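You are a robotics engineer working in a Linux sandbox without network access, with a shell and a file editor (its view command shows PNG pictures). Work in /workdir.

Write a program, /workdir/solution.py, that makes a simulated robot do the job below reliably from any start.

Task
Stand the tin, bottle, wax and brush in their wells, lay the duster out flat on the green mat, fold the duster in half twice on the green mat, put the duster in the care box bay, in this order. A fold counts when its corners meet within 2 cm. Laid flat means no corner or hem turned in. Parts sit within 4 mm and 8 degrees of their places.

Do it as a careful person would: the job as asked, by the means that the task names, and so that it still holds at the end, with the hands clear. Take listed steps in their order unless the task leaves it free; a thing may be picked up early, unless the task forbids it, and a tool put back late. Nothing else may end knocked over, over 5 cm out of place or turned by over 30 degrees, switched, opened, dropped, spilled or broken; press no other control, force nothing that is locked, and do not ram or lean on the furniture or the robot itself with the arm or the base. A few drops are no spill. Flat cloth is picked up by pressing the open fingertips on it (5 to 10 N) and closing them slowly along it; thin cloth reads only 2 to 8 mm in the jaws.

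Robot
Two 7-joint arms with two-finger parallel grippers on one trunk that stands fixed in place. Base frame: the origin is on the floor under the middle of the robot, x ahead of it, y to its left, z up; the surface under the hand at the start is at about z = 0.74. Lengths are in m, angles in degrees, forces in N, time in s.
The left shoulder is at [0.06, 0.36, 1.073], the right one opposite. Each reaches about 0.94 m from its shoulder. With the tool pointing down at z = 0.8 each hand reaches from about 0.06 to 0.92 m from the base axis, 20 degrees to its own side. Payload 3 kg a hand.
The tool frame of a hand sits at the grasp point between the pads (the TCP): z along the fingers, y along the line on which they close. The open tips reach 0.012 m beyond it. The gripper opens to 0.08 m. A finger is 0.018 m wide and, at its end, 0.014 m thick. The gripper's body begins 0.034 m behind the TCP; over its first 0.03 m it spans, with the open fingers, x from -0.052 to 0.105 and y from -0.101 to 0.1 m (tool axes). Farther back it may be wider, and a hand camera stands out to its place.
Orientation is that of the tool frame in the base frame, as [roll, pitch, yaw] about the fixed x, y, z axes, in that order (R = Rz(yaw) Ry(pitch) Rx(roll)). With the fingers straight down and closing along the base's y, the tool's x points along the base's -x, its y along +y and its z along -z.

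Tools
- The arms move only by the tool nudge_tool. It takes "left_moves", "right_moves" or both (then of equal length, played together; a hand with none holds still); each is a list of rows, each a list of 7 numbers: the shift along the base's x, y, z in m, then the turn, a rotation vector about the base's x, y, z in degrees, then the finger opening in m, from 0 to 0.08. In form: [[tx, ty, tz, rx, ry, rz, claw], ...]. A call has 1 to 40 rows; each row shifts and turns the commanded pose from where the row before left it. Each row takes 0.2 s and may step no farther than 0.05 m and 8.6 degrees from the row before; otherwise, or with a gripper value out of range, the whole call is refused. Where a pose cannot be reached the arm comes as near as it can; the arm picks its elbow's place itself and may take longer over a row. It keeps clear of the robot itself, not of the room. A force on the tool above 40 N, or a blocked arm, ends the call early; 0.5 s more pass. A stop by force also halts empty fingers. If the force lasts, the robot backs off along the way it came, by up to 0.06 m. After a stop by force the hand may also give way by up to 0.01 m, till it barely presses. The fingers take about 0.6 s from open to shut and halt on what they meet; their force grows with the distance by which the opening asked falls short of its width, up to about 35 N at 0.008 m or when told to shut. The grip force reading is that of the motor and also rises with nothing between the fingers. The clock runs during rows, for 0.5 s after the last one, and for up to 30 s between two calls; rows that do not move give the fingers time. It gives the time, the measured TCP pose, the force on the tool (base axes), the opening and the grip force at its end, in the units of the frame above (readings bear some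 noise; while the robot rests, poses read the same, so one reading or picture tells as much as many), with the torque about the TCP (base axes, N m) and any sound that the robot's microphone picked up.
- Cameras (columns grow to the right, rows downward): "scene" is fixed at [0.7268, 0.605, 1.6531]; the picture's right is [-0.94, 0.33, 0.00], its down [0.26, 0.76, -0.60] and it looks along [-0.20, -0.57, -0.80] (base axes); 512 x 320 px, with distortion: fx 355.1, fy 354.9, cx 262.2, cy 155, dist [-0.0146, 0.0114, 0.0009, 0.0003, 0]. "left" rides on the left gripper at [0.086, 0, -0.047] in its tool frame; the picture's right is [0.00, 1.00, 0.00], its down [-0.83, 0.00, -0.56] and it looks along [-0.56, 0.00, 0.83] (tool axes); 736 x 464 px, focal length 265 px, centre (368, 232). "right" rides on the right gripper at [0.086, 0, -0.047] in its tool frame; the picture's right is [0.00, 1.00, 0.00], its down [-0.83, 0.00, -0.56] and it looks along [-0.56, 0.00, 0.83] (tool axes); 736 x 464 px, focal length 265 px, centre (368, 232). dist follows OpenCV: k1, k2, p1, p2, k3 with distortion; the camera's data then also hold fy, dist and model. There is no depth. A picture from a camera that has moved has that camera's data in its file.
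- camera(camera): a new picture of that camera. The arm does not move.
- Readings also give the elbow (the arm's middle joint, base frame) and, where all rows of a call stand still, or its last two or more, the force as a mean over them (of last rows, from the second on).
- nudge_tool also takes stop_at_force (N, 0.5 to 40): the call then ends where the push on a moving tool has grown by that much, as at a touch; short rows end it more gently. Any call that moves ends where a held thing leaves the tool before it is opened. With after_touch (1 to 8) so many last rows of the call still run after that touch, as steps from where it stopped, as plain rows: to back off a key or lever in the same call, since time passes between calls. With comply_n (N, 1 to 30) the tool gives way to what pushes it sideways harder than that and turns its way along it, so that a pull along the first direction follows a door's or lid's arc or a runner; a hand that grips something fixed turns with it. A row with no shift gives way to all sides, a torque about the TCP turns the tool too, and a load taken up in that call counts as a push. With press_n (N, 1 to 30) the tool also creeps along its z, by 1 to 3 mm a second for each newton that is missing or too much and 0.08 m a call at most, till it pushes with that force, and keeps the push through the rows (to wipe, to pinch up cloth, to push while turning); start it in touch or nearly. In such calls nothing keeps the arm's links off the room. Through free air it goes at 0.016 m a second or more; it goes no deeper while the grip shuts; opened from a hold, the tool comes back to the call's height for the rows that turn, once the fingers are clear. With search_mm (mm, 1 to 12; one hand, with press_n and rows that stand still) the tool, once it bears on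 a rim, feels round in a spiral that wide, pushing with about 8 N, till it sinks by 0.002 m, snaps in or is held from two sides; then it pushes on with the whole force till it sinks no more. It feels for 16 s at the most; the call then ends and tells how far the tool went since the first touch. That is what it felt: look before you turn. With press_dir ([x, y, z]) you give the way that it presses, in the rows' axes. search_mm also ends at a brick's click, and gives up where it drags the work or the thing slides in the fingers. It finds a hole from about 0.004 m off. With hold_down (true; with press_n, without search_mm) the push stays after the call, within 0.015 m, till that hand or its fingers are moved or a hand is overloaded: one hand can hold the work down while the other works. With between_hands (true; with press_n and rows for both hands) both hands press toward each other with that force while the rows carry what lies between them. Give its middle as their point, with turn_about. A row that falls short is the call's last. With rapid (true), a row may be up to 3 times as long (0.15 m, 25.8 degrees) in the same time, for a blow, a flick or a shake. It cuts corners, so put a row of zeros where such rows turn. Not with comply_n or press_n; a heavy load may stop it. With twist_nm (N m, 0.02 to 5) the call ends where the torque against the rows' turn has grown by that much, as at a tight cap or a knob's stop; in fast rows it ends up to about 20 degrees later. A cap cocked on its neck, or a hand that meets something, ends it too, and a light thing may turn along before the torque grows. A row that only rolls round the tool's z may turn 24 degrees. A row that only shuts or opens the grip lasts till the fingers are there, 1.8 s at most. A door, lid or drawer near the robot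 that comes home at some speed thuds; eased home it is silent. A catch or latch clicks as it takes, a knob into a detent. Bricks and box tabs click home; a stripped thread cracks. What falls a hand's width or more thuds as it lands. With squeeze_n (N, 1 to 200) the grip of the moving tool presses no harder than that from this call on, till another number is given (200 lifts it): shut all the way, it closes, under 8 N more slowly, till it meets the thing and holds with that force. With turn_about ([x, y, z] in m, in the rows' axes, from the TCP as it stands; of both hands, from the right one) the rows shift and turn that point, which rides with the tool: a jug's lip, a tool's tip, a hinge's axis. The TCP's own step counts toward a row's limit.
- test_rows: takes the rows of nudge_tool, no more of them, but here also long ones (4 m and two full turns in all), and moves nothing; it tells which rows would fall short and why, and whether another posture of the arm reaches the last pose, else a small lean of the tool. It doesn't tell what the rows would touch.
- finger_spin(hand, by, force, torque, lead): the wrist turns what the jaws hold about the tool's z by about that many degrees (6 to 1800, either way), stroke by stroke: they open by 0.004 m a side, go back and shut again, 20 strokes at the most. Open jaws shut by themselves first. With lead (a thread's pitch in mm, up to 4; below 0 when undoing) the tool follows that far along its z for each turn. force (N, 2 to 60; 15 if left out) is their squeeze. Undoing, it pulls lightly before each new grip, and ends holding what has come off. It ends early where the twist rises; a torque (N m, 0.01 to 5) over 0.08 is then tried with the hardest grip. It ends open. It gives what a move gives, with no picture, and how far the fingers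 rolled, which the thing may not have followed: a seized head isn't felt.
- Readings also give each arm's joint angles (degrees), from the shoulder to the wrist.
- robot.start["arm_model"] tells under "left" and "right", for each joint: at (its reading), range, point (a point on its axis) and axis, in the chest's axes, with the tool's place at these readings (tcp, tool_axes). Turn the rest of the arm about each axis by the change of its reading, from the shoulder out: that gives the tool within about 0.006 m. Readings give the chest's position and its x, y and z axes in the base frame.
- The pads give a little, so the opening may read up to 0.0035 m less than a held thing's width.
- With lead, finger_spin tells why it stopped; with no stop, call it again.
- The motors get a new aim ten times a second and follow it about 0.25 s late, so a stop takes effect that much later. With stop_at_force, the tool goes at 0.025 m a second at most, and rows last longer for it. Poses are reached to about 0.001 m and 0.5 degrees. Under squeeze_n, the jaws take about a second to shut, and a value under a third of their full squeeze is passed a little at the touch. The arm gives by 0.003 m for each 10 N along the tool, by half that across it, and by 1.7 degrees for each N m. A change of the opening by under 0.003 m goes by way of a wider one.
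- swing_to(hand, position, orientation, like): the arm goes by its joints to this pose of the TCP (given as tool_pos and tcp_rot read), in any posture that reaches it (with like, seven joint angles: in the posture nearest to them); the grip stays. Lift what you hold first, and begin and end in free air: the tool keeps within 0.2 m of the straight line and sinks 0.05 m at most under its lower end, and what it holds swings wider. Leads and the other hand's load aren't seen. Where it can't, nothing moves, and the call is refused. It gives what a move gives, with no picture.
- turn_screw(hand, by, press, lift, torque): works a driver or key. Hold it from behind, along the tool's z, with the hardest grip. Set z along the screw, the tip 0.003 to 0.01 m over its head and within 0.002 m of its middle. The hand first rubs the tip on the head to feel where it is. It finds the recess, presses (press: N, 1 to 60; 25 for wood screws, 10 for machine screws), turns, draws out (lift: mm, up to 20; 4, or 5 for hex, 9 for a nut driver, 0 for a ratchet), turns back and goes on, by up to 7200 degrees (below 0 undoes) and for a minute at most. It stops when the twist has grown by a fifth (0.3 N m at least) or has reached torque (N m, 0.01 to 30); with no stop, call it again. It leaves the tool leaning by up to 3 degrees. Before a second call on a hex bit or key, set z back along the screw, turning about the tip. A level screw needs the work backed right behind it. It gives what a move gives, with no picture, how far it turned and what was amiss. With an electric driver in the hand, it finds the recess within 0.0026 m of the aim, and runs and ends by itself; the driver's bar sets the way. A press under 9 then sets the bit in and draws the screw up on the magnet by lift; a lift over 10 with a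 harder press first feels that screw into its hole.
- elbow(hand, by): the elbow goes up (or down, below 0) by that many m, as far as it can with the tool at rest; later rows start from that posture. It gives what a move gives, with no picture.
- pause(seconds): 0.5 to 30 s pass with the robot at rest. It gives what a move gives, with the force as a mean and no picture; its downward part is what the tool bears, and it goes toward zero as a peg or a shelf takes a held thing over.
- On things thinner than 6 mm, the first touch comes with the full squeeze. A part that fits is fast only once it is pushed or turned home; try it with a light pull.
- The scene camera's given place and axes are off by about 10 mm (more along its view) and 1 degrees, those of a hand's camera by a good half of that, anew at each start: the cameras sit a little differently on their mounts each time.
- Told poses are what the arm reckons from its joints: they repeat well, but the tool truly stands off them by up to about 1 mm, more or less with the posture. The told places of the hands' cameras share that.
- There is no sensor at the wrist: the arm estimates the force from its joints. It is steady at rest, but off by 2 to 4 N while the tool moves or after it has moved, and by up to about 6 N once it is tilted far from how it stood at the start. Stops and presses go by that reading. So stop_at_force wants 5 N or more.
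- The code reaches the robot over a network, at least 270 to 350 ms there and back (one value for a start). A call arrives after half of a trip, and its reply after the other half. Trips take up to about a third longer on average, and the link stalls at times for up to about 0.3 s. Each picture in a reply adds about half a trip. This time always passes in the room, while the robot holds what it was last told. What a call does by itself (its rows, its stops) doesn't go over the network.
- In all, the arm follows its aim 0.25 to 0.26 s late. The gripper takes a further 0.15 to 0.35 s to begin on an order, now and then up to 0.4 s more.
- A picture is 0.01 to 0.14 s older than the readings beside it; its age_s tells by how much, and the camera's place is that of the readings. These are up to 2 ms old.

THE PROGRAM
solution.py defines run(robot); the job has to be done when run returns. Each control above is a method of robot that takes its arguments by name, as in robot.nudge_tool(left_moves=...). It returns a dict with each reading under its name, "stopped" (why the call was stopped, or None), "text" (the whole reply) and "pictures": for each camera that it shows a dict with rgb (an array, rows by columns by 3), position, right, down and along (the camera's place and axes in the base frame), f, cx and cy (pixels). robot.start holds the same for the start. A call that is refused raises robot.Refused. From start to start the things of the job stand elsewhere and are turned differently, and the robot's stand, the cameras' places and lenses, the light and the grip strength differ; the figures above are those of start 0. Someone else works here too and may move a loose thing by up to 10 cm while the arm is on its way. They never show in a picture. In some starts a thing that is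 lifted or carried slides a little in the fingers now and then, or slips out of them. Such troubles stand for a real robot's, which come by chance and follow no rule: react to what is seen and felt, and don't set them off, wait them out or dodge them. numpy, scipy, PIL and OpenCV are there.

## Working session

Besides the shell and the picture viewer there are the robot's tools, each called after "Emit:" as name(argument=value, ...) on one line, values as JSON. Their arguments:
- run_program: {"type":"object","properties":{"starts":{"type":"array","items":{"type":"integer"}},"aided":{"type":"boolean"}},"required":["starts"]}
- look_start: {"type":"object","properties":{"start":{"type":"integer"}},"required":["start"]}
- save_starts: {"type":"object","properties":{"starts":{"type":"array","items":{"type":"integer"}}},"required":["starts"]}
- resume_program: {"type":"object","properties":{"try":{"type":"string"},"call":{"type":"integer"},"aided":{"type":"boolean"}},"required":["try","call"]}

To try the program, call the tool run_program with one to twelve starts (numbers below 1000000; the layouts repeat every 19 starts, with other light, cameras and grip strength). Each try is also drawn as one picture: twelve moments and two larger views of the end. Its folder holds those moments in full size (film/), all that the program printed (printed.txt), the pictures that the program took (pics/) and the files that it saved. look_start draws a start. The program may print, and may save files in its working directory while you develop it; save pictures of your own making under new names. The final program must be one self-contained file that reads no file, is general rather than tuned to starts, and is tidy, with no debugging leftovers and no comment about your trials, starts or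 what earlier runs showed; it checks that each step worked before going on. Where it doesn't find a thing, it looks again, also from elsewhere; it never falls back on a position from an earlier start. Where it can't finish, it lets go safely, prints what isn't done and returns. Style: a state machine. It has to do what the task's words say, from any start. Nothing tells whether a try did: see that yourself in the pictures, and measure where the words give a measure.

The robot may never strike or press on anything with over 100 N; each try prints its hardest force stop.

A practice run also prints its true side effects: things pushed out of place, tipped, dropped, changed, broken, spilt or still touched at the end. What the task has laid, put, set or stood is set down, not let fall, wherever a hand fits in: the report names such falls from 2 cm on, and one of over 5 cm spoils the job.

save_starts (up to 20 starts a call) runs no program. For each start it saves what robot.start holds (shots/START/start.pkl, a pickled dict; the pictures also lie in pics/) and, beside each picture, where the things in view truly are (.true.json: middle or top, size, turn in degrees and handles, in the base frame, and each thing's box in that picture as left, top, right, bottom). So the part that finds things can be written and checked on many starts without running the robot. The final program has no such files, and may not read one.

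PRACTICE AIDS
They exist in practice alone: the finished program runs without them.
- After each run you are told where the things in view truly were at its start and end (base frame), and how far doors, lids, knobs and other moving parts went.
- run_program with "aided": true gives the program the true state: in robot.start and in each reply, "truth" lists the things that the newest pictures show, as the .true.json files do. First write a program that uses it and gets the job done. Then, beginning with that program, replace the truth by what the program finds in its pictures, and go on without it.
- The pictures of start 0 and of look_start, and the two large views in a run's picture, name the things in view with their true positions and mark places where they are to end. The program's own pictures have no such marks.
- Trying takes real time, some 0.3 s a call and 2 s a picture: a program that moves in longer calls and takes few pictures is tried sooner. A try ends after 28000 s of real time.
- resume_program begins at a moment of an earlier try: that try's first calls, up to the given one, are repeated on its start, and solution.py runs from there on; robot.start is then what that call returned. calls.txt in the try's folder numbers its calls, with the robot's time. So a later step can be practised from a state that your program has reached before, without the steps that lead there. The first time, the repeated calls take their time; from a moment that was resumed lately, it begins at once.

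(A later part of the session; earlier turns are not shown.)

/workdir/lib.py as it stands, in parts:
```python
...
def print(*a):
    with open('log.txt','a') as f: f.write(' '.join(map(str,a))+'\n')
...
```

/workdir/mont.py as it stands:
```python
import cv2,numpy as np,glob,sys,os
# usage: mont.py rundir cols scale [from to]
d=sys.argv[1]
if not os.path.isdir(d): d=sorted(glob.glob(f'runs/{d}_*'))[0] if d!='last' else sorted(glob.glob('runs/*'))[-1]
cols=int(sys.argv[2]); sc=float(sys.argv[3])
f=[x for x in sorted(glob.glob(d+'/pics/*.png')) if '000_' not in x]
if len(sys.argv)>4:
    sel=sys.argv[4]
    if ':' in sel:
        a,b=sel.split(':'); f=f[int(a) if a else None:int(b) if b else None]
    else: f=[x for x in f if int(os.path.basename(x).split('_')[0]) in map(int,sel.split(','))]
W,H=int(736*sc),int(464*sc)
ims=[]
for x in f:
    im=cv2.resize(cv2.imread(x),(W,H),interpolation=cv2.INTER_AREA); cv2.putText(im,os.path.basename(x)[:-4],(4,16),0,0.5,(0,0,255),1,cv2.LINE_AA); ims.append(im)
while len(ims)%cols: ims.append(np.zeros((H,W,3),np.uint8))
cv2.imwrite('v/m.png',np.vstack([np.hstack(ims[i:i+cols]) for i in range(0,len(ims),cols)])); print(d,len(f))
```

```bash
cd /workdir; grep -B1 LEAN runs/006_start0/log.txt | cut -c1-250; python3 mont.py runs/006_start4 3 0.7
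```

```text
#20 t=40.3 left pos [0.5795, -0.1603, 0.7524] err 17.4 rot [-179.8, 0.1, -39.9] F [-1.3, -0.4, 0.5] w 0.0304 g 0.0 stop stopped in row 2 (left hand): the force on the tool changed by as much as was asked; the commanded pose now lies on the row's line
LEAN x 0 [ 0.5795 -0.1603  0.7524]
--
#23 t=45.9 left pos [0.5798, -0.1604, 0.7549] err 19.9 rot [179.8, -30.2, -40.0] F [0.2, -0.4, 1.1] w 0.0304 g 0.1 stop stopped in row 2 (left hand): the force on the tool changed by as much as was asked; the commanded pose now lies on the row's line
LEAN x 30 [ 0.5798 -0.1604  0.7549]
--
#26 t=51.0 left pos [0.58, -0.16, 0.7549] err 19.9 rot [-179.9, -44.8, -40.0] F [0.2, 1.0, 1.8] w 0.0304 g 0.1 stop stopped in row 2 (left hand): the force on the tool changed by as much as was asked; the commanded pose now lies on the row's line, as
LEAN x 45 [ 0.58   -0.16    0.7549]
--
#29 t=54.6 left pos [0.5808, -0.1614, 0.7838] err 48.8 rot [-180.0, -53.4, -40.1] F [2.1, -0.5, -1.0] w 0.0304 g 0.0 stop None q [60.2, 59.7, -18.0, 102.5, -1.6, -33.0, -159.9]
LEAN x 55 [ 0.5808 -0.1614  0.7838]
--
#32 t=57.8 left pos [0.5819, -0.1617, 0.78] err 45.1 rot [-180.0, -53.4, -40.1] F [-0.9, -1.4, -1.2] w 0.0304 g 0.1 stop None q [60.1, 60.4, -18.1, 101.8, -1.6, -33.1, -159.7]
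LEAN x 65 [ 0.5819 -0.1617  0.78  ]
--
#35 t=65.2 left pos [0.5787, -0.1608, 0.7637] err 28.7 rot [155.2, 0.2, 49.8] F [-1.8, -1.2, 1.7] w 0.0304 g 0.0 stop stopped in row 2 (left hand): the force on the tool changed by as much as was asked; the commanded pose now lies on the row's line, 
LEAN y 25 [ 0.5787 -0.1608  0.7637]
--
#38 t=70.6 left pos [0.5803, -0.1589, 0.7728] err 37.8 rot [140.5, 0.1, 50.0] F [2.4, -1.3, -1.5] w 0.0304 g 0.1 stop stopped in row 2 (left hand): the force on the tool changed by as much as was asked; the commanded pose now lies on the row's line, 
LEAN y 40 [ 0.5803 -0.1589  0.7728]
--
#41 t=78.4 left pos [0.5798, -0.1616, 0.7543] err 19.4 rot [179.5, 14.7, 140.1] F [0.3, -0.8, 0.0] w 0.0304 g 0.0 stop stopped in row 2 (left hand): the force on the tool changed by as much as was asked; the commanded pose now lies on the row's line,
LEAN cam 15 [ 0.5798 -0.1616  0.7543]
--
#44 t=84.3 left pos [0.5803, -0.1591, 0.7551] err 20.1 rot [180.0, 30.2, 140.1] F [0.9, -3.4, -0.5] w 0.0304 g 0.1 stop stopped in row 2 (left hand): the force on the tool passed its limit at 40 N (the readings are from after the stop); the commanded
LEAN cam 30 [ 0.5803 -0.1591  0.7551]
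runs/006_start4 9
```

View /workdir/v/m.png

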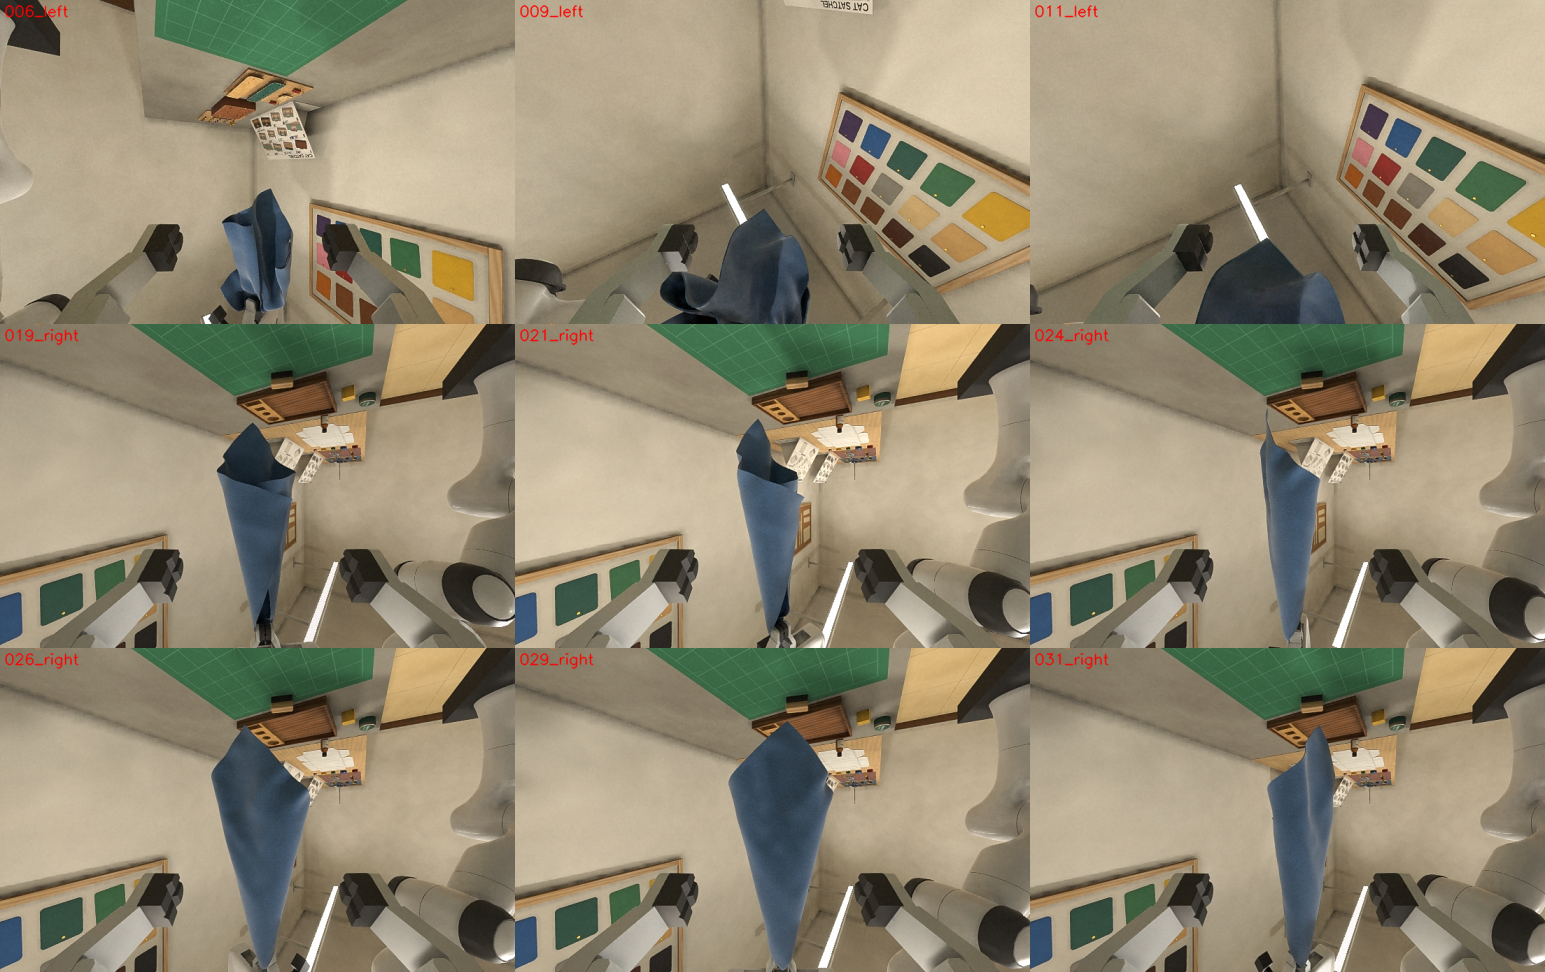

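```bash
cd /workdir; python3 -c "
import cv2,numpy as np,glob
rows=[]
for s in (6,9,12):
    f=sorted(glob.glob(f'runs/006_start{s}/pics/*right.png'))[1:]
    rows.append(np.hstack([cv2.imread(x)[::-1,::-1][:400,250:500] for x in f]))
cv2.imwrite('v/h.png',np.vstack(rows))
"; python3 mont.py runs/006_start0 3 0.7
```

```text
runs/006_start0 6
```

View /workdir/v/h.png

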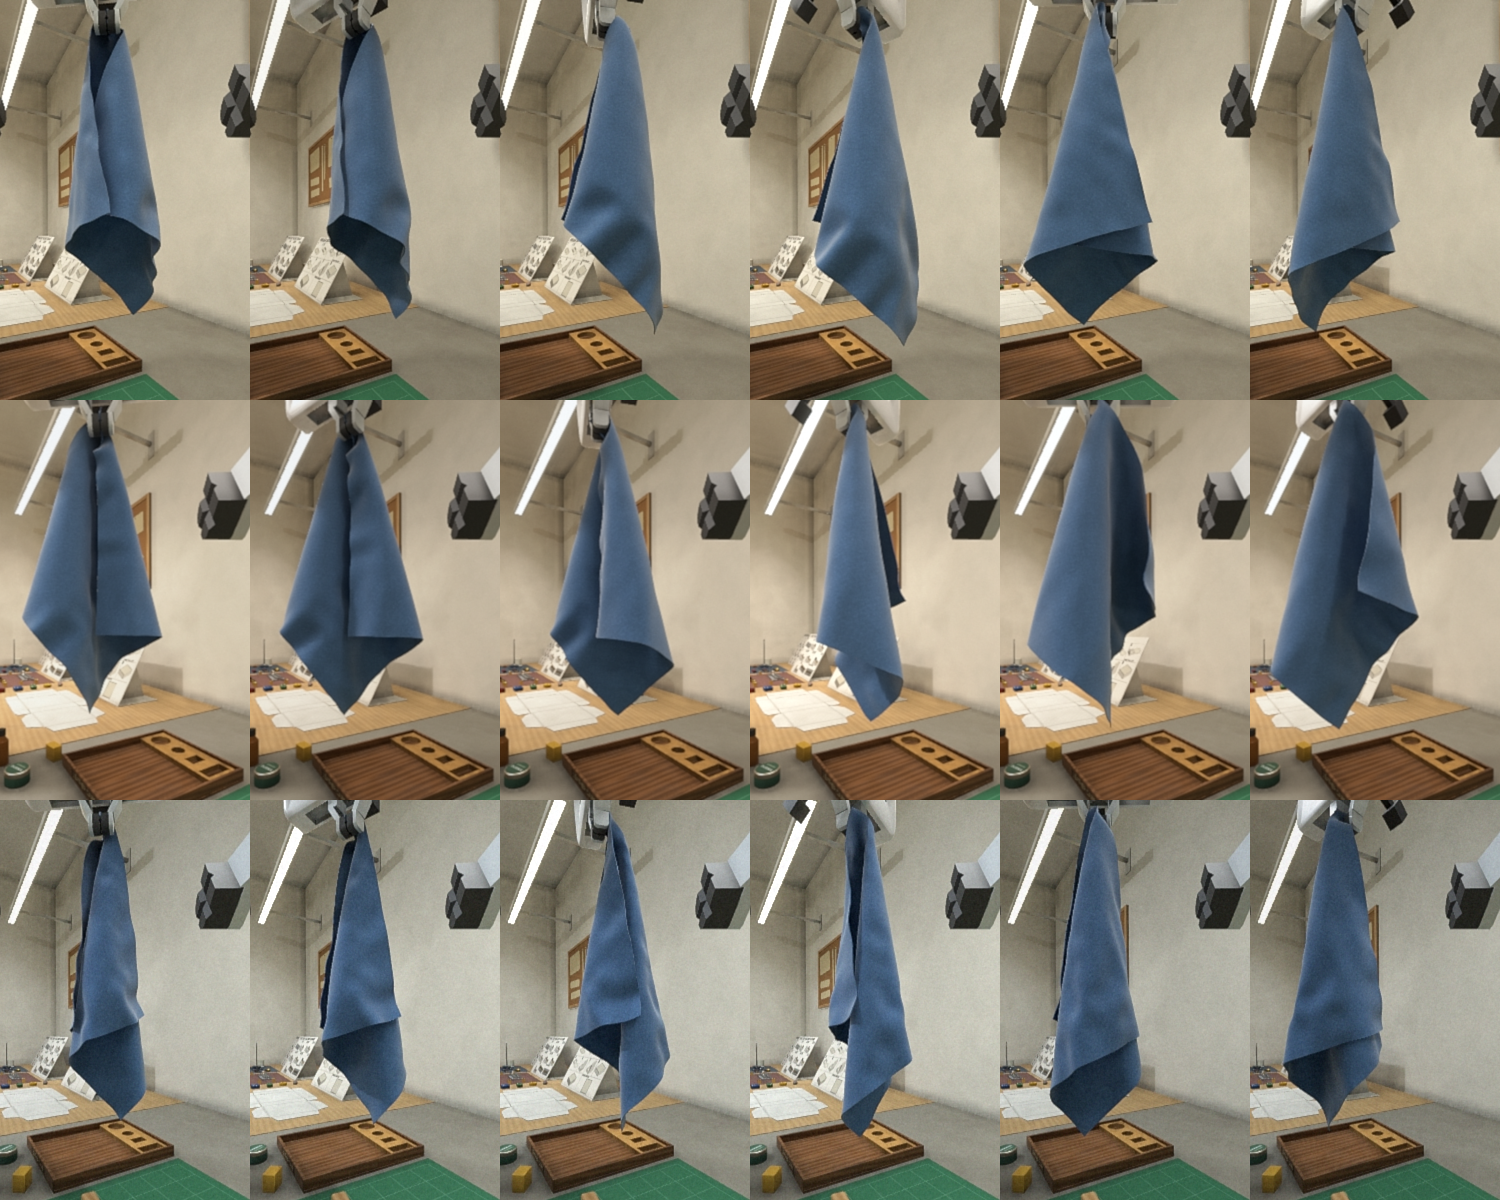

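View /workdir/v/m.png

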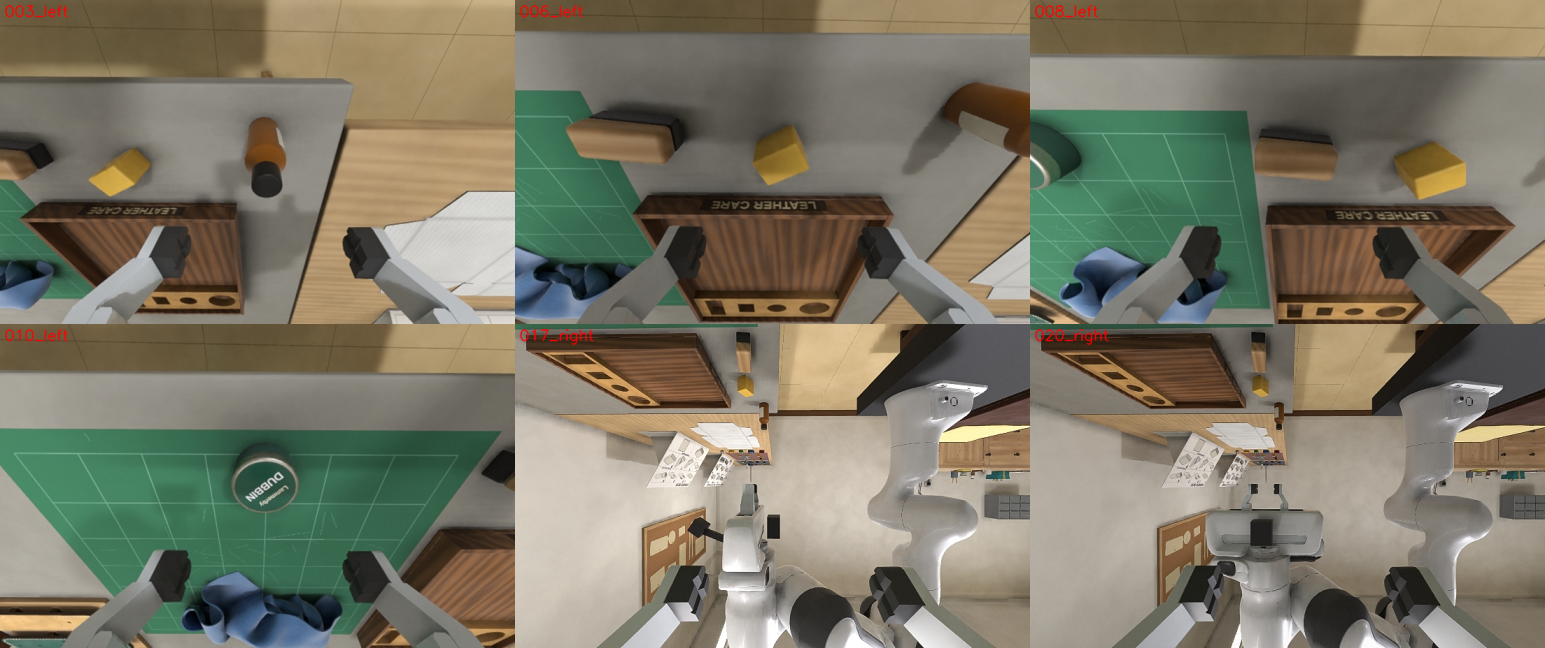

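```bash
cd /workdir
mkdir -p src; cat > src/a_head.py <<'EOF'
import itertools
from collections import namedtuple

import cv2
import numpy as np
from scipy import ndimage
from scipy.spatial.transform import Rotation

HANDS = ("left", "right")
SIDE = {"left": 1, "right": -1}
OTHER = {"left": "right", "right": "left"}
TABLE_Z = 0.74
UP = np.array([0.0, 0.0, 1.0])


class Setback(Exception):
    """A step did not work; the state machine looks again and goes on from what it sees."""


# ------------------------------------------------------------------ geometry

Pose = namedtuple("Pose", "p R")
DOWN = np.diag([-1.0, 1.0, -1.0])


def turn(vector):
    """Rotation matrix of a rotation vector in degrees."""
    return Rotation.from_rotvec(np.asarray(vector, float), degrees=True).as_matrix()


def turn_of(R):
    return Rotation.from_matrix(R).as_rotvec(degrees=True)


def compass(angle):
    return np.array([np.cos(np.radians(angle)), np.sin(np.radians(angle)), 0.0])


def bearing(v):
    return float(np.degrees(np.arctan2(v[1], v[0])))


def wrap(angle, period=360.0):
    return (angle + period / 2) % period - period / 2


def norm(v):
    return float(np.linalg.norm(v))


def unit(v):
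    return np.asarray(v, float) / max(norm(v), 1e-9)


def at_height(p, z):
    return np.array([p[0], p[1], z])


def tool(yaw, lean=0.0, heading=None):
    """Tool turned by yaw from straight down, its fingers then swung by lean towards heading.

    At yaw 0 the jaws close along y and the camera is on the robot's side.  With the heading
    left out, a positive lean lowers the camera and a negative one raises it.
    """
    heading = yaw if heading is None else heading
    return turn(lean * compass(heading - 90)) @ turn(yaw * UP) @ DOWN


def tilt_and_yaw(R):
    axis = np.cross(-UP, R[:, 2])
    tilt = unit(axis) * np.degrees(np.arctan2(norm(axis), -R[2, 2]))
    return tilt, bearing(turn(-tilt) @ R @ DOWN[:, 0] * 1.0)
EOF
cat > src/b_arms.py <<'EOF'


# ------------------------------------------------------------------ arms

UPPER_ARM, FOREARM, WRIST_OFFSET, WRIST_TO_TCP = 0.3266, 0.3928, 0.088, 0.207


def shoulder(hand):
    return np.array([0.06, 0.36 * SIDE[hand], 1.073])


def wrist_of(hand, pose):
    """The wrist centre: on a ring round the tool's axis, on the side of the shoulder."""
    z = pose.R[:, 2]
    ring = pose.p - WRIST_TO_TCP * z
    home = shoulder(hand) - ring
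    return ring + WRIST_OFFSET * unit(home - (home @ z) * z)


def spare_reach(hand, pose):
    return UPPER_ARM + FOREARM - norm(wrist_of(hand, pose) - shoulder(hand))


def unwound_yaw(hand, pose):
    """Tilt and yaw of a pose, the yaw on the branch that the last joint can reach."""
    tilt, yaw = tilt_and_yaw(pose.R)
    middle = bearing(pose.p - shoulder(hand)) - 45 * SIDE[hand]
    return tilt, middle + wrap(yaw - middle)


def blend(hand, a, b, shares):
    (tilt_a, yaw_a), (tilt_b, yaw_b) = unwound_yaw(hand, a), unwound_yaw(hand, b)
    return [Pose(a.p + s * (b.p - a.p),
                 turn(tilt_a + s * (tilt_b - tilt_a)) @ tool(yaw_a + s * (yaw_b - yaw_a)))
            for s in shares]


def swept_angle(hand, a, b):
    poses = blend(hand, a, b, np.linspace(0, 1, 9))
    return 8 * max(norm(turn_of(v.R @ u.R.T)) for u, v in zip(poses, poses[1:]))


class Arms:
    """Turns way points into rows, and keeps the newest readings and the commanded poses."""

    def __init__(self, robot):
        self.robot = robot
        self.reading = robot.start
        self.aim = {h: self.pose(h) for h in HANDS}
        self.jaw = {h: float(np.clip(self.width(h), 0, 0.08)) for h in HANDS}

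    def pose(self, hand):
        R = Rotation.from_euler("xyz", self.reading[hand + "_tcp_rot"], degrees=True).as_matrix()
        return Pose(np.array(self.reading[hand + "_tool_pos"], float), R)

    def width(self, hand):
        return self.reading[hand + "_width"]

    def _rows(self, way, step):
        hands = [h for h in HANDS if any(h in point or h + "_jaw" in point for point in way)]
        aim, jaw, rows = dict(self.aim), dict(self.jaw), {h: [] for h in hands}
        for point in way:
            goal = {h: point.get(h, aim[h]) for h in hands}
            goal = {h: g if isinstance(g, Pose) else Pose(np.array(g, float), aim[h].R)
                    for h, g in goal.items()}
            count = max(max(norm(goal[h].p - aim[h].p) / point.get("step", step),
                            swept_angle(h, aim[h], goal[h]) / 8.3) for h in hands)
            count = max(int(np.ceil(count - 1e-6)), point.get("rows", 1))
            for h in hands:
                jaw[h] = float(point.get(h + "_jaw", jaw[h]))
                poses = blend(h, aim[h], goal[h], np.linspace(0, 1, count + 1))
                rows[h] += [[*map(float, v.p - u.p), *map(float, turn_of(v.R @ u.R.T)), jaw[h]]
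                            for u, v in zip(poses, poses[1:])]
                aim[h] = goal[h]
        return rows, aim, jaw

    def move(self, *way, step=0.049, **options):
        """Go through the way points; gives True if the move was stopped on its way.

        A way point maps "left" and "right" to a pose or a position, "left_jaw" and
        "right_jaw" to an opening, and may set its own "step" and least number of "rows".
        """
        rows, aim, jaw = self._rows(way, step)
        count = len(next(iter(rows.values())))
        for first in range(0, count, 40):
            part = {h + "_moves": r[first:first + 40] for h, r in rows.items()}
            self.reading = self.robot.nudge_tool(**part, **options)
            if self.reading["stopped"]:
                break
        stopped = bool(self.reading["stopped"])
        for h in rows:
            now = self.pose(h)
            arrived = norm(now.p - aim[h].p) < 0.003 and norm(turn_of(now.R @ aim[h].R.T)) < 1.5
            self.aim[h] = aim[h] if arrived and not stopped and "press_n" not in options else now
            self.jaw[h] = jaw[h]
        return stopped

    def can_follow(self, *way):
        rows, _, _ = self._rows(way, 0.049)
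        merged = {h + "_moves": r for h, r in rows.items()}
        return "short" not in self.robot.test_rows(**merged)["text"]
EOF
python3 - <<'EOF'
s=open('/workdir/src/a_head.py').read()
s=s.replace("return tilt, bearing(turn(-tilt) @ R @ DOWN[:, 0] * 1.0)","return tilt, bearing(-(turn(-tilt) @ R)[:, 0])")
open('/workdir/src/a_head.py','w').write(s)
EOF
cat > src/devbase.py <<'EOF'


import os, re, time, pickle
def log(*a):
    with open('log.txt','a') as f: f.write(' '.join(str(np.round(x,4).tolist()) if isinstance(x,(np.ndarray,float)) else str(x) for x in a)+'\n')
def start_no(): return int(re.findall(r'start(\d+)',os.getcwd())[-1])
class Spy:
    def __init__(s,robot):
        s.r=robot; s.start=robot.start; s.Refused=robot.Refused; s.n=0; s.truth={}; s.note(robot.start); s.t0=time.time()
    def note(s,o):
        for t in o.get('truth',[]): s.truth[t['name']]=t
    def __getattr__(s,name):
        def f(**k):
            o=getattr(s.r,name)(**k); s.n+=1; s.note(o)
            if name=='camera':
                d=s.truth.get('duster')
                import glob
                fs=sorted(glob.glob('pics/*.png'))
                log(f"#{s.n} pic {k['camera']} {os.path.basename(fs[-1]) if fs else ''}",(d['own_corners'],d['lies_open'],d['top_z']) if d else '')
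            elif name=='test_rows': log(f"#{s.n} test",o['text'][:200])
            else:
                for h in HANDS:
                    if h+'_moves' in k or name!='nudge_tool':
                        log(f"#{s.n} t={o['t']} r={time.time()-s.t0:.0f} {h} {o[h+'_tool_pos']} rot {o[h+'_tcp_rot']} F {o[h+'_ft_force']} w {o[h+'_width']} q {[round(x) for x in o[h+'_joint angles']]}",{a:b for a,b in k.items() if 'moves' not in a} or '',o['stopped'] or '')
            return o
        return f
EOF
cat > src/exp1.py <<'EOF'


def blue_mask(rgb):
    c=cv2.GaussianBlur(rgb,(0,0),0.8).astype(np.float32)+6
    return (np.log(c[...,2]/c[...,0])>0.27)&(np.log(c[...,2]/c[...,1])>0.08)
def project(c,P):
    q=(P-c['position'])@np.array([c['right'],c['down'],c['along']]).T
    return np.stack([c['cx']+c['f']*q[...,0]/q[...,2],c['cy']+c['f']*q[...,1]/q[...,2]],-1),q[...,2]
def view_pose(target,heading,dist=0.25):
    R=tool(heading,56); return Pose(target-dist*compass(heading)-R@np.array([0.086,0,-0.047]),R)
def hull(pics,top):
    g=np.arange(-0.14,0.14,0.004); zs=np.arange(-0.44,-0.08,0.004)
    P=np.stack(np.meshgrid(g,g,zs,indexing='ij'),-1).reshape(-1,3)+top
    for c in pics:
        d=cv2.distanceTransform((~blue_mask(c['rgb'])).astype(np.uint8),cv2.DIST_L2,3)
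        uv,z=project(c,P); u=np.clip(uv[:,0].round().astype(int),0,735); v=np.clip(uv[:,1].round().astype(int),0,463)
        P=P[d[v,u]*z/c['f']<0.006]
    return P
def scan(A,hand,height,back=False):
    top=A.pose(OTHER[hand]).p; pics=[]
    for h in ((30,70,110) if back else (110,70,30)):
        A.move({hand:view_pose(at_height(top,height),-SIDE[hand]*h),hand+'_jaw':0.08})
        pics.append(A.robot.camera(camera=hand)['pictures'][hand])
    return hull(pics,top)
def lowest(P):
    z=np.sort(P[:,2])[3]; tip=P[P[:,2]<=z+0.002]; tip=tip[np.argmin(np.linalg.norm(tip-np.median(tip,0),axis=1))]
    near=P[(np.linalg.norm(P[:,:2]-tip[:2],axis=1)<0.03)&(abs(P[:,2]-z-0.024)<0.003)]
    return tip,near.mean(0)
def shoulders(P):
    z=np.sort(P[:,2])[3]; sl=P[abs(P[:,2]-z-0.07)<0.012][:,:2]; c=sl.mean(0)
    w,v=np.linalg.eigh(np.cov((sl-c).T)); u=np.r_[v[:,1],0]; out=[]
    Q=P[(P[:,2]>z+0.06)&(P[:,2]<z+0.13)]
    for s in (1,-1):
        sc=Q@(s*u*0.9-0.42*UP); out.append((Q[sc>sc.max()-0.004].mean(0),s*u))
    log('shoulders',np.sqrt(w),out[0][0],out[1][0],bearing(u),'tipz',z)
    return out
def pinch(A,poses,jaw):
    A.move({**{h:Pose(at_height(p.p,0.80),p.R) for h,p in poses.items()},**{h+'_jaw':jaw for h in poses}})
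    for h in poses: A.robot.camera(camera=h)
    A.move({h:at_height(p.p,0.756) for h,p in poses.items()},step=0.025)
    A.move({**{h+'_jaw':jaw for h in poses},'rows':4},*[{h+'_jaw':max(w,0) for h in poses} for w in np.arange(jaw-0.006,-0.006,-0.006)],press_n=7)
    for h in poses: A.robot.camera(camera=h)
def corners(A):
    return np.array(A.robot.truth['duster']['own_corners'])
def run(robot):
    robot=Spy(robot); A=Arms(robot); n=start_no()
    c=np.array(robot.truth['duster']['centre']); mat=np.array(robot.truth['green mat']['top'])
    st=np.array([0.55,-0.10,1.20])
    A.move({'right':Pose(at_height(c,0.86),tool(0)),'right_jaw':0.05,'left':view_pose(at_height(st,1.0),-110)},{'right':at_height(c,0.762)},{'right_jaw':0})
    A.move({'right':at_height(c,0.95)},{'right':Pose(st+0.05*UP,tool(60))})
    for attempt in range(3):
        P=scan(A,'left',1.03); tip,g=lowest(P); log('tip',tip,g)
        R=tool(-60,100)
        A.move({'left':Pose(g-0.06*R[:,2]-0.04*UP,R)},{'left':g-0.035*UP},{'left':g+0.004*R[:,2],'step':0.02})
        robot.camera(camera='left'); A.move({'left_jaw':0})
        if A.width('left')>0.0008: break
        A.move({'left_jaw':0.08},{'left':g-0.1*R[:,2]-0.04*UP})
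    A.move({'right':Pose(np.array([0.55,-0.18,1.14]),tool(70,30)),'left':Pose(np.array([0.55,-0.03,1.14]),tool(-70,30))},{'right_jaw':0.08})
    A.move({'right':view_pose(at_height(st,1.02),110)},{'left':Pose(st+0.02*UP,tool(-90)),'right':view_pose(at_height(st,0.95),110)})
    P=scan(A,'right',0.95); sh=shoulders(P)
    d=min((wrap(60+180-bearing(u)) for _,u in sh),key=abs); log('turn',d)
    A.move({'left':Pose(A.aim['left'].p,tool(-90+d))})
    for attempt in range(3):
        P=scan(A,'right',0.95,attempt==0); q,u=max(shoulders(P),key=lambda s:s[1]@compass(240))
        R=tool(np.clip(bearing(-u),30,90),90); g=q-0.018*u+0.012*UP
        A.move({'right':Pose(g-0.07*R[:,2]-0.02*UP,R)},{'right':g,'step':0.025})
        robot.camera(camera='right'); A.move({'right_jaw':0})
        if A.width('right')>0.0008: break
        A.move({'right_jaw':0.08},{'right':g-0.12*R[:,2]})
    L=norm(A.pose('left').p-A.pose('right').p); log('span',L)
    S=0.275; th=np.arccos(min(1,S/L)); depth=S*np.cos(th)
    nn=compass(-18); t=compass(-108)
    D=mat+[-0.16,0.12,0]; Af=D+depth*nn-S*np.sin(th)*t
    def both(a,z,lean=10): return {'left':Pose(at_height(a,z),tool(-108,lean)),'right':Pose(at_height(a+(L-0.005)*t,z),tool(72,lean))}
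    a0=Af-(depth+0.06)*nn
    mid=(A.pose('left').p+A.pose('right').p)/2
    A.move({'left':Pose(mid-0.35*L*t+0.35*L*UP,tool(-108,10)),'right':Pose(mid+0.35*L*t-0.35*L*UP+0.0,tool(72,55))},both(a0,0.74+depth+0.05))
    robot.camera(camera='scene')
    a1=Af.copy()
    while spare_reach('left',both(a1,0.77)['left'])<0.005: a1-=0.005*nn
    A.move(both(a0+0.03*nn,0.74+depth-0.02),both(a1,0.77),{'left_jaw':0.04,'right_jaw':0.04},both(a1,0.90),step=0.035)
    park={'left':Pose(np.array([0.45,0.2,1.0]),tool(-30))}
    A.move({**park,'right':Pose(mat+[0.0,0,0.26],tool(0,-20)),'right_jaw':0.08}); robot.camera(camera='right')
    oc=corners(A)
    k=min(range(4),key=lambda i:oc[i,0]+oc[(i+1)%4,0]); a,b=sorted([oc[k],oc[(k+1)%4]],key=lambda p:-p[1]); log('pair',a,b,norm(a-b))
    if norm(a-b)<0.25: return
    t=unit(at_height(b-a,0)); nn=np.cross(UP,t); yaw=bearing(nn)
    jaw,inset=((0.03,0.033),(0.04,0.012))[n%2]
    ps={'left':Pose(a+inset*nn+0.016*t,tool(yaw-90)),'right':Pose(b+inset*nn-0.016*t,tool(yaw+90))}
    A.move({h:Pose(at_height(p.p,0.88),p.R) for h,p in ps.items()})
    pinch(A,ps,jaw); L=norm(ps['left'].p-ps['right'].p)
    def both(x,z,lean=0): return {h:Pose(np.array([x,mat[1]+0.03+SIDE[h]*L/2,z]),tool(-90*SIDE[h],lean,0)) for h in HANDS}
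    x1=mat[0]-0.165
    A.move({h:A.aim[h].p+0.1*UP for h in HANDS},both(x1+0.1,1.06),both(x1+0.33,1.05,40),step=0.04)
    robot.camera(camera='scene')
    A.move(both(x1+0.29,1.0,40),both(x1+0.03,0.78,15),both(x1,0.762,10),step=0.035)
    robot.camera(camera='left')
    A.move({'left_jaw':0.04,'right_jaw':0.04},both(x1-0.01,0.88,10))
    A.move({**park,'right':Pose(mat+[0.0,0,0.26],tool(0,-20)),'right_jaw':0.08}); robot.camera(camera='right')
EOF
cat > build.py <<'EOF'
import sys
open('/workdir/solution.py','w').write(''.join(open(f'/workdir/src/{n}.py').read() for n in sys.argv[1:]))
EOF
python3 build.py a_head b_arms devbase exp1; python3 -c "
exec(open('solution.py').read())
for y,l,h in [(30,0,None),(-60,100,None),(170,-40,None),(90,30,0)]: print(tilt_and_yaw(tool(y,l,h)), tool(y,l,h)[:,2].round(2))
"
```

```text
(array([ 0., -0.,  0.]), 29.999999999999996) [ 0.  0. -1.]
(array([-86.60254038, -50.        ,   0.        ]), -59.99999999999999) [ 0.49 -0.85  0.17]
(array([ -6.94592711, -39.39231012,   0.        ]), 170.0) [ 0.63 -0.11 -0.77]
(array([ 1.8369702e-15, -3.0000000e+01,  0.0000000e+00]), 89.99999999999999) [ 0.5   0.   -0.87]
```

Emit:
run_program(starts=[1,4,6,12,13,18], aided=true)

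```text
start 1: the program crashed; ended at 37 s after 19 calls; force stops 0; side effects: none; picture: runs/007_start1/film.png
truly, at the start (base frame, m): dubbin tin middle [0.475, 0.015, 0.754], turned 110.0 degrees; oil bottle middle [0.415, 0.154, 0.779], turned 110.0 degrees; wax block middle [0.477, 0.118, 0.757], turned 51.0 degrees; horsehair brush middle [0.538, 0.363, 0.757], turned -93.0 degrees; duster middle [0.644, -0.105, 0.757], its own corners [[0.561, -0.01, 0.742], [0.638, -0.084, 0.741], [0.776, -0.12, 0.741], [0.579, -0.137, 0.741]], 28% lying open; green mat top [0.628, -0.13, 0.74], turned -90.0 degrees; care box bay top [0.641, 0.195, 0.746], turned -90.0 degrees; wooden care box middle [0.678, 0.195, 0.753], turned -90.0 degrees; order box lid flap middle [0.648, 0.537, 0.741], turned to 0.0 degrees (shut 90.0, open 0.0); pocket panel middle [0.718, -0.445, 0.759], turned -90.0 degrees; flap panel middle [0.808, -0.445, 0.759], turned -90.0 degrees; order box right lid wing middle [0.539, 0.638, 0.741], turned to 0.0 degrees (shut 90.0, open 0.0)
truly, at the end (base frame, m): dubbin tin middle [0.475, 0.015, 0.754], turned 110.0 degrees; oil bottle middle [0.415, 0.154, 0.779], turned 110.0 degrees; wax block middle [0.477, 0.118, 0.757], turned 51.0 degrees; horsehair brush middle [0.538, 0.363, 0.757], turned -93.0 degrees; duster middle [0.559, -0.037, 0.761], its own corners [[0.533, -0.104, 0.741], [0.542, 0.077, 0.777], [0.577, 0.012, 0.795], [0.593, 0.007, 0.741]], 22% lying open; green mat top [0.628, -0.13, 0.74], turned -90.0 degrees; care box bay top [0.641, 0.195, 0.746], turned -90.0 degrees
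truly, parts that move: order box lid flap turns from 90 (shut) to 0 (open) degrees: 0 at the start, 0 to 0 on the way, 0 at the end; order box right lid wing turns from 90 (shut) to 0 (open) degrees: 0 at the start, 0 to 0 on the way, 0 at the end
solution.py:229: RuntimeWarning: Mean of empty slice.
  z=np.sort(P[:,2])[3]; sl=P[abs(P[:,2]-z-0.07)<0.012][:,:2]; c=sl.mean(0)
  ret = um.true_divide(
  avg = a.mean(axis, **keepdims_kw)
solution.py:230: RuntimeWarning: Degrees of freedom <= 0 for slice
  w,v=np.linalg.eigh(np.cov((sl-c).T)); u=np.r_[v[:,1],0]; out=[]
  c *= np.true_divide(1, fact)
  c *= np.true_divide(1, fact)
Traceback (most recent call last):
  File "solution.py", line 259, in run
    P=scan(A,'right',0.95); sh=shoulders(P)
                               ~~~~~~~~~^^^
  File "solution.py", line 233, in shoulders
    sc=Q@(s*u*0.9-0.42*UP); out.append((Q[sc>sc.max()-0.004].mean(0),s*u))
                                             ~~~~~~^^
ValueError: zero-size array to reduction operation maximum which has no identity

start 4: the program ran to its end; ended at 65 s after 34 calls; force stops 0; side effects: none; picture: runs/007_start4/film.png
truly, at the start (base frame, m): dubbin tin middle [0.39, 0.327, 0.754], turned -102.0 degrees; oil bottle middle [0.54, 0.419, 0.779], turned -92.0 degrees; wax block middle [0.44, 0.245, 0.757], turned 98.0 degrees; horsehair brush middle [0.589, 0.079, 0.757], turned -108.0 degrees; duster middle [0.55, -0.101, 0.761], its own corners [[0.49, -0.003, 0.741], [0.542, -0.099, 0.741], [0.671, -0.155, 0.748], [0.484, -0.101, 0.741]], 22% lying open; green mat top [0.578, -0.08, 0.74], turned -90.0 degrees; care box bay top [0.591, 0.245, 0.746], turned -90.0 degrees; wooden care box middle [0.628, 0.245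, 0.753], turned -90.0 degrees; order box lid flap middle [0.598, 0.587, 0.741], turned to 0.0 degrees (shut 90.0, open 0.0); pocket panel middle [0.668, -0.395, 0.759], turned -90.0 degrees; order box lid middle [0.598, 0.691, 0.741], turned to 0.0 degrees (shut 90.0, open 0.0); flap panel middle [0.758, -0.395, 0.759], turned -90.0 degrees; ring tab middle [0.863, -0.317, 0.759], turned -90.0 degrees; order box right lid wing middle [0.489, 0.688, 0.741], turned to 0.0 degrees (shut 90.0, open 0.0); order box left lid wing middle [0.707, 0.688, 0.741], turned to 0.0 degrees (shut 90.0, open 0.0)
truly, at the end (base frame, m): dubbin tin middle [0.39, 0.327, 0.754], turned -102.0 degrees; oil bottle middle [0.54, 0.419, 0.779], turned -92.0 degrees; wax block middle [0.44, 0.245, 0.757], turned 98.0 degrees; horsehair brush middle [0.589, 0.079, 0.757], turned -108.0 degrees; duster middle [0.6, -0.15, 0.746], its own corners [[0.558, -0.203, 0.752], [0.736, -0.006, 0.747], [0.445, -0.037, 0.743], [0.556, -0.239, 0.741]], 70% lying open; green mat top [0.578, -0.08, 0.74], turned -90.0 degrees; care box bay top [0.591, 0.245, 0.746], turned -90.0 degrees; wooden care box middle [0.628, 0.245, 0.753], turned -90.0 degrees; pocket panel middle [0.668, -0.395, 0.759], turned -90.0 degrees; flap panel middle [0.758, -0.395, 0.759], turned -90.0 degrees; ring tab middle [0.863, -0.317, 0.759], turned -90.0 degrees; panel rest middle [0.773, -0.395, 0.748], turned -90.0 degrees
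truly, parts that move: order box lid flap turns from 90 (shut) to 0 (open) degrees: 0 at the start, 0 to 0 on the way, 0 at the end; order box lid turns from 90 (shut) to 0 (open) degrees: 0 at the start, 0 to 0 on the way, 0 at the end; order box right lid wing turns from 90 (shut) to 0 (open) degrees: 0 at the start, 0 to 0 on the way, 0 at the end; order box left lid wing turns from 90 (shut) to 0 (open) degrees: 0 at the start, 0 to 0 on the way, 0 at the end

start 6: the program ran to its end; ended at 98 s after 55 calls; force stops 1, the hardest at 40 N; side effects: none; picture: runs/007_start6/film.png
truly, at the start (base frame, m): dubbin tin middle [0.369, 0.273, 0.754], turned 39.0 degrees; oil bottle middle [0.447, 0.363, 0.779], turned -109.0 degrees; wax block middle [0.354, -0.01, 0.757], turned 84.0 degrees; horsehair brush middle [0.398, 0.114, 0.757], turned -167.0 degrees; duster middle [0.55, -0.12, 0.76], its own corners [[0.522, -0.017, 0.741], [0.542, -0.124, 0.741], [0.656, -0.204, 0.755], [0.465, -0.116, 0.741]], 26% lying open; green mat top [0.528, -0.13, 0.74], turned -90.0 degrees; care box bay top [0.541, 0.195, 0.746], turned -90.0 degrees; wooden care box middle [0.578, 0.195, 0.753], turned -90.0 degrees; ring tab middle [0.813, -0.367, 0.759], turned -90.0 degrees; pocket panel middle [0.618, -0.445, 0.759], turned -90.0 degrees; flap panel middle [0.708, -0.445, 0.759], turned -90.0 degrees; panel rest middle [0.723, -0.445, 0.748], turned -90.0 degrees; cat badge middle [0.811, -0.445, 0.759], turned -90.0 degrees; order box lid flap middle [0.548, 0.538, 0.741], turned to 0.0 degrees (shut 90.0, open 0.0); ring tab middle [0.813, -0.523, 0.759], turned -90.0 degrees
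truly, at the end (base frame, m): dubbin tin middle [0.369, 0.273, 0.754], turned 39.0 degrees; oil bottle middle [0.447, 0.363, 0.779], turned -109.0 degrees; wax block middle [0.354, -0.01, 0.757], turned 84.0 degrees; duster middle [0.477, 0.08, 0.763], its own corners [[0.379, 0.133, 0.775], [0.647, 0.074, 0.763], [0.481, 0.203, 0.747], [0.417, 0.036, 0.742]], 40% lying open; green mat top [0.528, -0.13, 0.74], turned -90.0 degrees; care box bay top [0.541, 0.195, 0.746], turned -90.0 degrees; wooden care box middle [0.578, 0.195, 0.753], turned -90.0 degrees; pocket panel middle [0.618, -0.445, 0.759], turned -90.0 degrees; order box lid flap middle [0.548, 0.538, 0.741], turned to 0.0 degrees (shut 90.0, open 0.0); flap panel middle [0.708, -0.445, 0.759], turned -90.0 degrees; ring tab middle [0.813, -0.367, 0.759], turned -90.0 degrees
truly, parts that move: order box lid flap turns from 90 (shut) to 0 (open) degrees: 0 at the start, 0 to 0 on the way, 0 at the end

start 12: the program ran to its end; ended at 64 s after 34 calls; force stops 0; side effects: none; picture: runs/007_start12/film.png
truly, at the start (base frame, m): dubbin tin middle [0.479, 0.256, 0.754], turned -147.0 degrees; oil bottle middle [0.433, 0.134, 0.779], turned 16.0 degrees; wax block middle [0.491, 0.123, 0.757], turned 145.0 degrees; horsehair brush middle [0.565, -0.031, 0.757], turned -8.0 degrees; duster middle [0.646, -0.15, 0.76], its own corners [[0.632, -0.042, 0.741], [0.654, -0.131, 0.741], [0.739, -0.243, 0.747], [0.575, -0.117, 0.741]], 22% lying open; green mat top [0.628, -0.13, 0.74], turned -90.0 degrees; care box bay top [0.641, 0.195, 0.746], turned -90.0 degrees; wooden care box middle [0.678, 0.195, 0.753], turned -90.0 degrees; pocket panel middle [0.718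, -0.445, 0.759], turned -90.0 degrees; flap panel middle [0.808, -0.445, 0.759], turned -90.0 degrees; order box lid flap middle [0.648, 0.538, 0.741], turned to 0.0 degrees (shut 90.0, open 0.0); panel rest middle [0.823, -0.445, 0.748], turned -90.0 degrees; ring tab middle [0.913, -0.367, 0.759], turned -90.0 degrees; cat badge middle [0.911, -0.445, 0.759], turned -90.0 degrees; order box right lid wing middle [0.539, 0.638, 0.741], turned to 0.0 degrees (shut 90.0, open 0.0); order box lid middle [0.648, 0.641, 0.741], turned to 0.0 degrees (shut 90.0, open 0.0)
truly, at the end (base frame, m): dubbin tin middle [0.479, 0.256, 0.754], turned -147.0 degrees; oil bottle middle [0.433, 0.134, 0.779], turned 16.0 degrees; wax block middle [0.491, 0.123, 0.757], turned 145.0 degrees; horsehair brush middle [0.565, -0.031, 0.757], turned -8.0 degrees; duster middle [0.661, -0.189, 0.757], its own corners [[0.571, -0.2, 0.744], [0.673, -0.107, 0.741], [0.735, -0.067, 0.741], [0.555, -0.281, 0.743]], 29% lying open; green mat top [0.628, -0.13, 0.74], turned -90.0 degrees; care box bay top [0.641, 0.195, 0.746], turned -90.0 degrees; wooden care box middle [0.678, 0.195, 0.753], turned -90.0 degrees; pocket panel middle [0.718, -0.445, 0.759], turned -90.0 degrees; flap panel middle [0.808, -0.445, 0.759], turned -90.0 degrees; ring tab middle [0.913, -0.367, 0.759], turned -90.0 degrees; panel rest middle [0.823, -0.445, 0.748], turned -90.0 degrees
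truly, parts that move: order box lid flap turns from 90 (shut) to 0 (open) degrees: 0 at the start, 0 to 0 on the way, 0 at the end; order box right lid wing turns from 90 (shut) to 0 (open) degrees: 0 at the start, 0 to 0 on the way, 0 at the end; order box lid turns from 90 (shut) to 0 (open) degrees: 0 at the start, 0 to 0 on the way, 0 at the end

start 13: the program ran to its end; ended at 101 s after 49 calls; force stops 0; side effects: none; picture: runs/007_start13/film.png
truly, at the start (base frame, m): dubbin tin middle [0.427, 0.103, 0.754], turned -108.0 degrees; oil bottle middle [0.375, 0.197, 0.779], turned -99.0 degrees; wax block middle [0.405, 0.034, 0.757], turned 57.0 degrees; horsehair brush middle [0.498, -0.052, 0.757], turned 58.0 degrees; duster middle [0.572, -0.16, 0.762], its own corners [[0.487, -0.091, 0.742], [0.57, -0.141, 0.741], [0.708, -0.174, 0.741], [0.502, -0.177, 0.754]], 19% lying open; green mat top [0.578, -0.18, 0.74], turned -90.0 degrees; care box bay top [0.591, 0.145, 0.746], turned -90.0 degrees; wooden care box middle [0.628, 0.145, 0.753], turned -90.0 degrees
truly, at the end (base frame, m): dubbin tin middle [0.427, 0.103, 0.754], turned -108.0 degrees; oil bottle middle [0.375, 0.197, 0.779], turned -99.0 degrees; wax block middle [0.405, 0.034, 0.757], turned 57.0 degrees; horsehair brush middle [0.498, -0.052, 0.757], turned 58.0 degrees; duster middle [0.533, -0.154, 0.745], its own corners [[0.4, -0.012, 0.757], [0.664, -0.004, 0.747], [0.682, -0.298, 0.742], [0.389, -0.288, 0.743]], 94% lying open; green mat top [0.578, -0.18, 0.74], turned -90.0 degrees; care box bay top [0.591, 0.145, 0.746], turned -90.0 degrees; wooden care box middle [0.628, 0.145, 0.753], turned -90.0 degrees; pocket panel middle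 [0.668, -0.495, 0.759], turned -90.0 degrees; flap panel middle [0.758, -0.495, 0.759], turned -90.0 degrees; ring tab middle [0.863, -0.417, 0.759], turned -90.0 degrees; panel rest middle [0.773, -0.495, 0.748], turned -90.0 degrees

start 18: the program ran to its end; ended at 95 s after 49 calls; force stops 0; side effects: none; picture: runs/007_start18/film.png
truly, at the start (base frame, m): dubbin tin middle [0.381, 0.186, 0.754], turned -91.0 degrees; oil bottle middle [0.344, 0.274, 0.779], turned 67.0 degrees; wax block middle [0.43, -0.072, 0.757], turned 48.0 degrees; horsehair brush middle [0.374, 0.097, 0.757], turned 97.0 degrees; duster middle [0.551, -0.223, 0.758], its own corners [[0.548, -0.11, 0.741], [0.565, -0.207, 0.741], [0.641, -0.331, 0.741], [0.472, -0.206, 0.741]], 27% lying open; green mat top [0.528, -0.18, 0.74], turned -90.0 degrees; care box bay top [0.541, 0.145, 0.746], turned -90.0 degrees; wooden care box middle [0.578, 0.145, 0.753], turned -90.0 degrees; pocket panel middle [0.618, -0.495, 0.759], turned -90.0 degrees; order box lid flap middle [0.548, 0.487, 0.741], turned to 0.0 degrees (shut 90.0, open 0.0); flap panel middle [0.708, -0.495, 0.759], turned -90.0 degrees; ring tab middle [0.813, -0.417, 0.759], turned -90.0 degrees; panel rest middle [0.723, -0.495, 0.748], turned -90.0 degrees
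truly, at the end (base frame, m): dubbin tin middle [0.381, 0.186, 0.754], turned -91.0 degrees; oil bottle middle [0.344, 0.274, 0.779], turned 67.0 degrees; wax block middle [0.43, -0.072, 0.757], turned 49.0 degrees; horsehair brush middle [0.374, 0.097, 0.757], turned 97.0 degrees; duster middle [0.509, -0.032, 0.753], its own corners [[0.465, -0.023, 0.741], [0.581, 0.01, 0.754], [0.354, 0.017, 0.741], [0.498, 0.005, 0.741]], 25% lying open; green mat top [0.528, -0.18, 0.74], turned -90.0 degrees; care box bay top [0.541, 0.145, 0.746], turned -90.0 degrees; wooden care box middle [0.578, 0.145, 0.753], turned -90.0 degrees; order box lid flap middle [0.548, 0.487, 0.741], turned to 0.0 degrees (shut 90.0, open 0.0); pocket panel middle [0.618, -0.495, 0.759], turned -90.0 degrees; flap panel middle [0.708, -0.495, 0.759], turned -90.0 degrees; ring tab middle [0.813, -0.417, 0.759], turned -90.0 degrees; panel rest middle [0.723, -0.495, 0.748], turned -90.0 degrees
truly, parts that move: order box lid flap turns from 90 (shut) to 0 (open) degrees: 0 at the start, 0 to 0 on the way, 0 at the end
```

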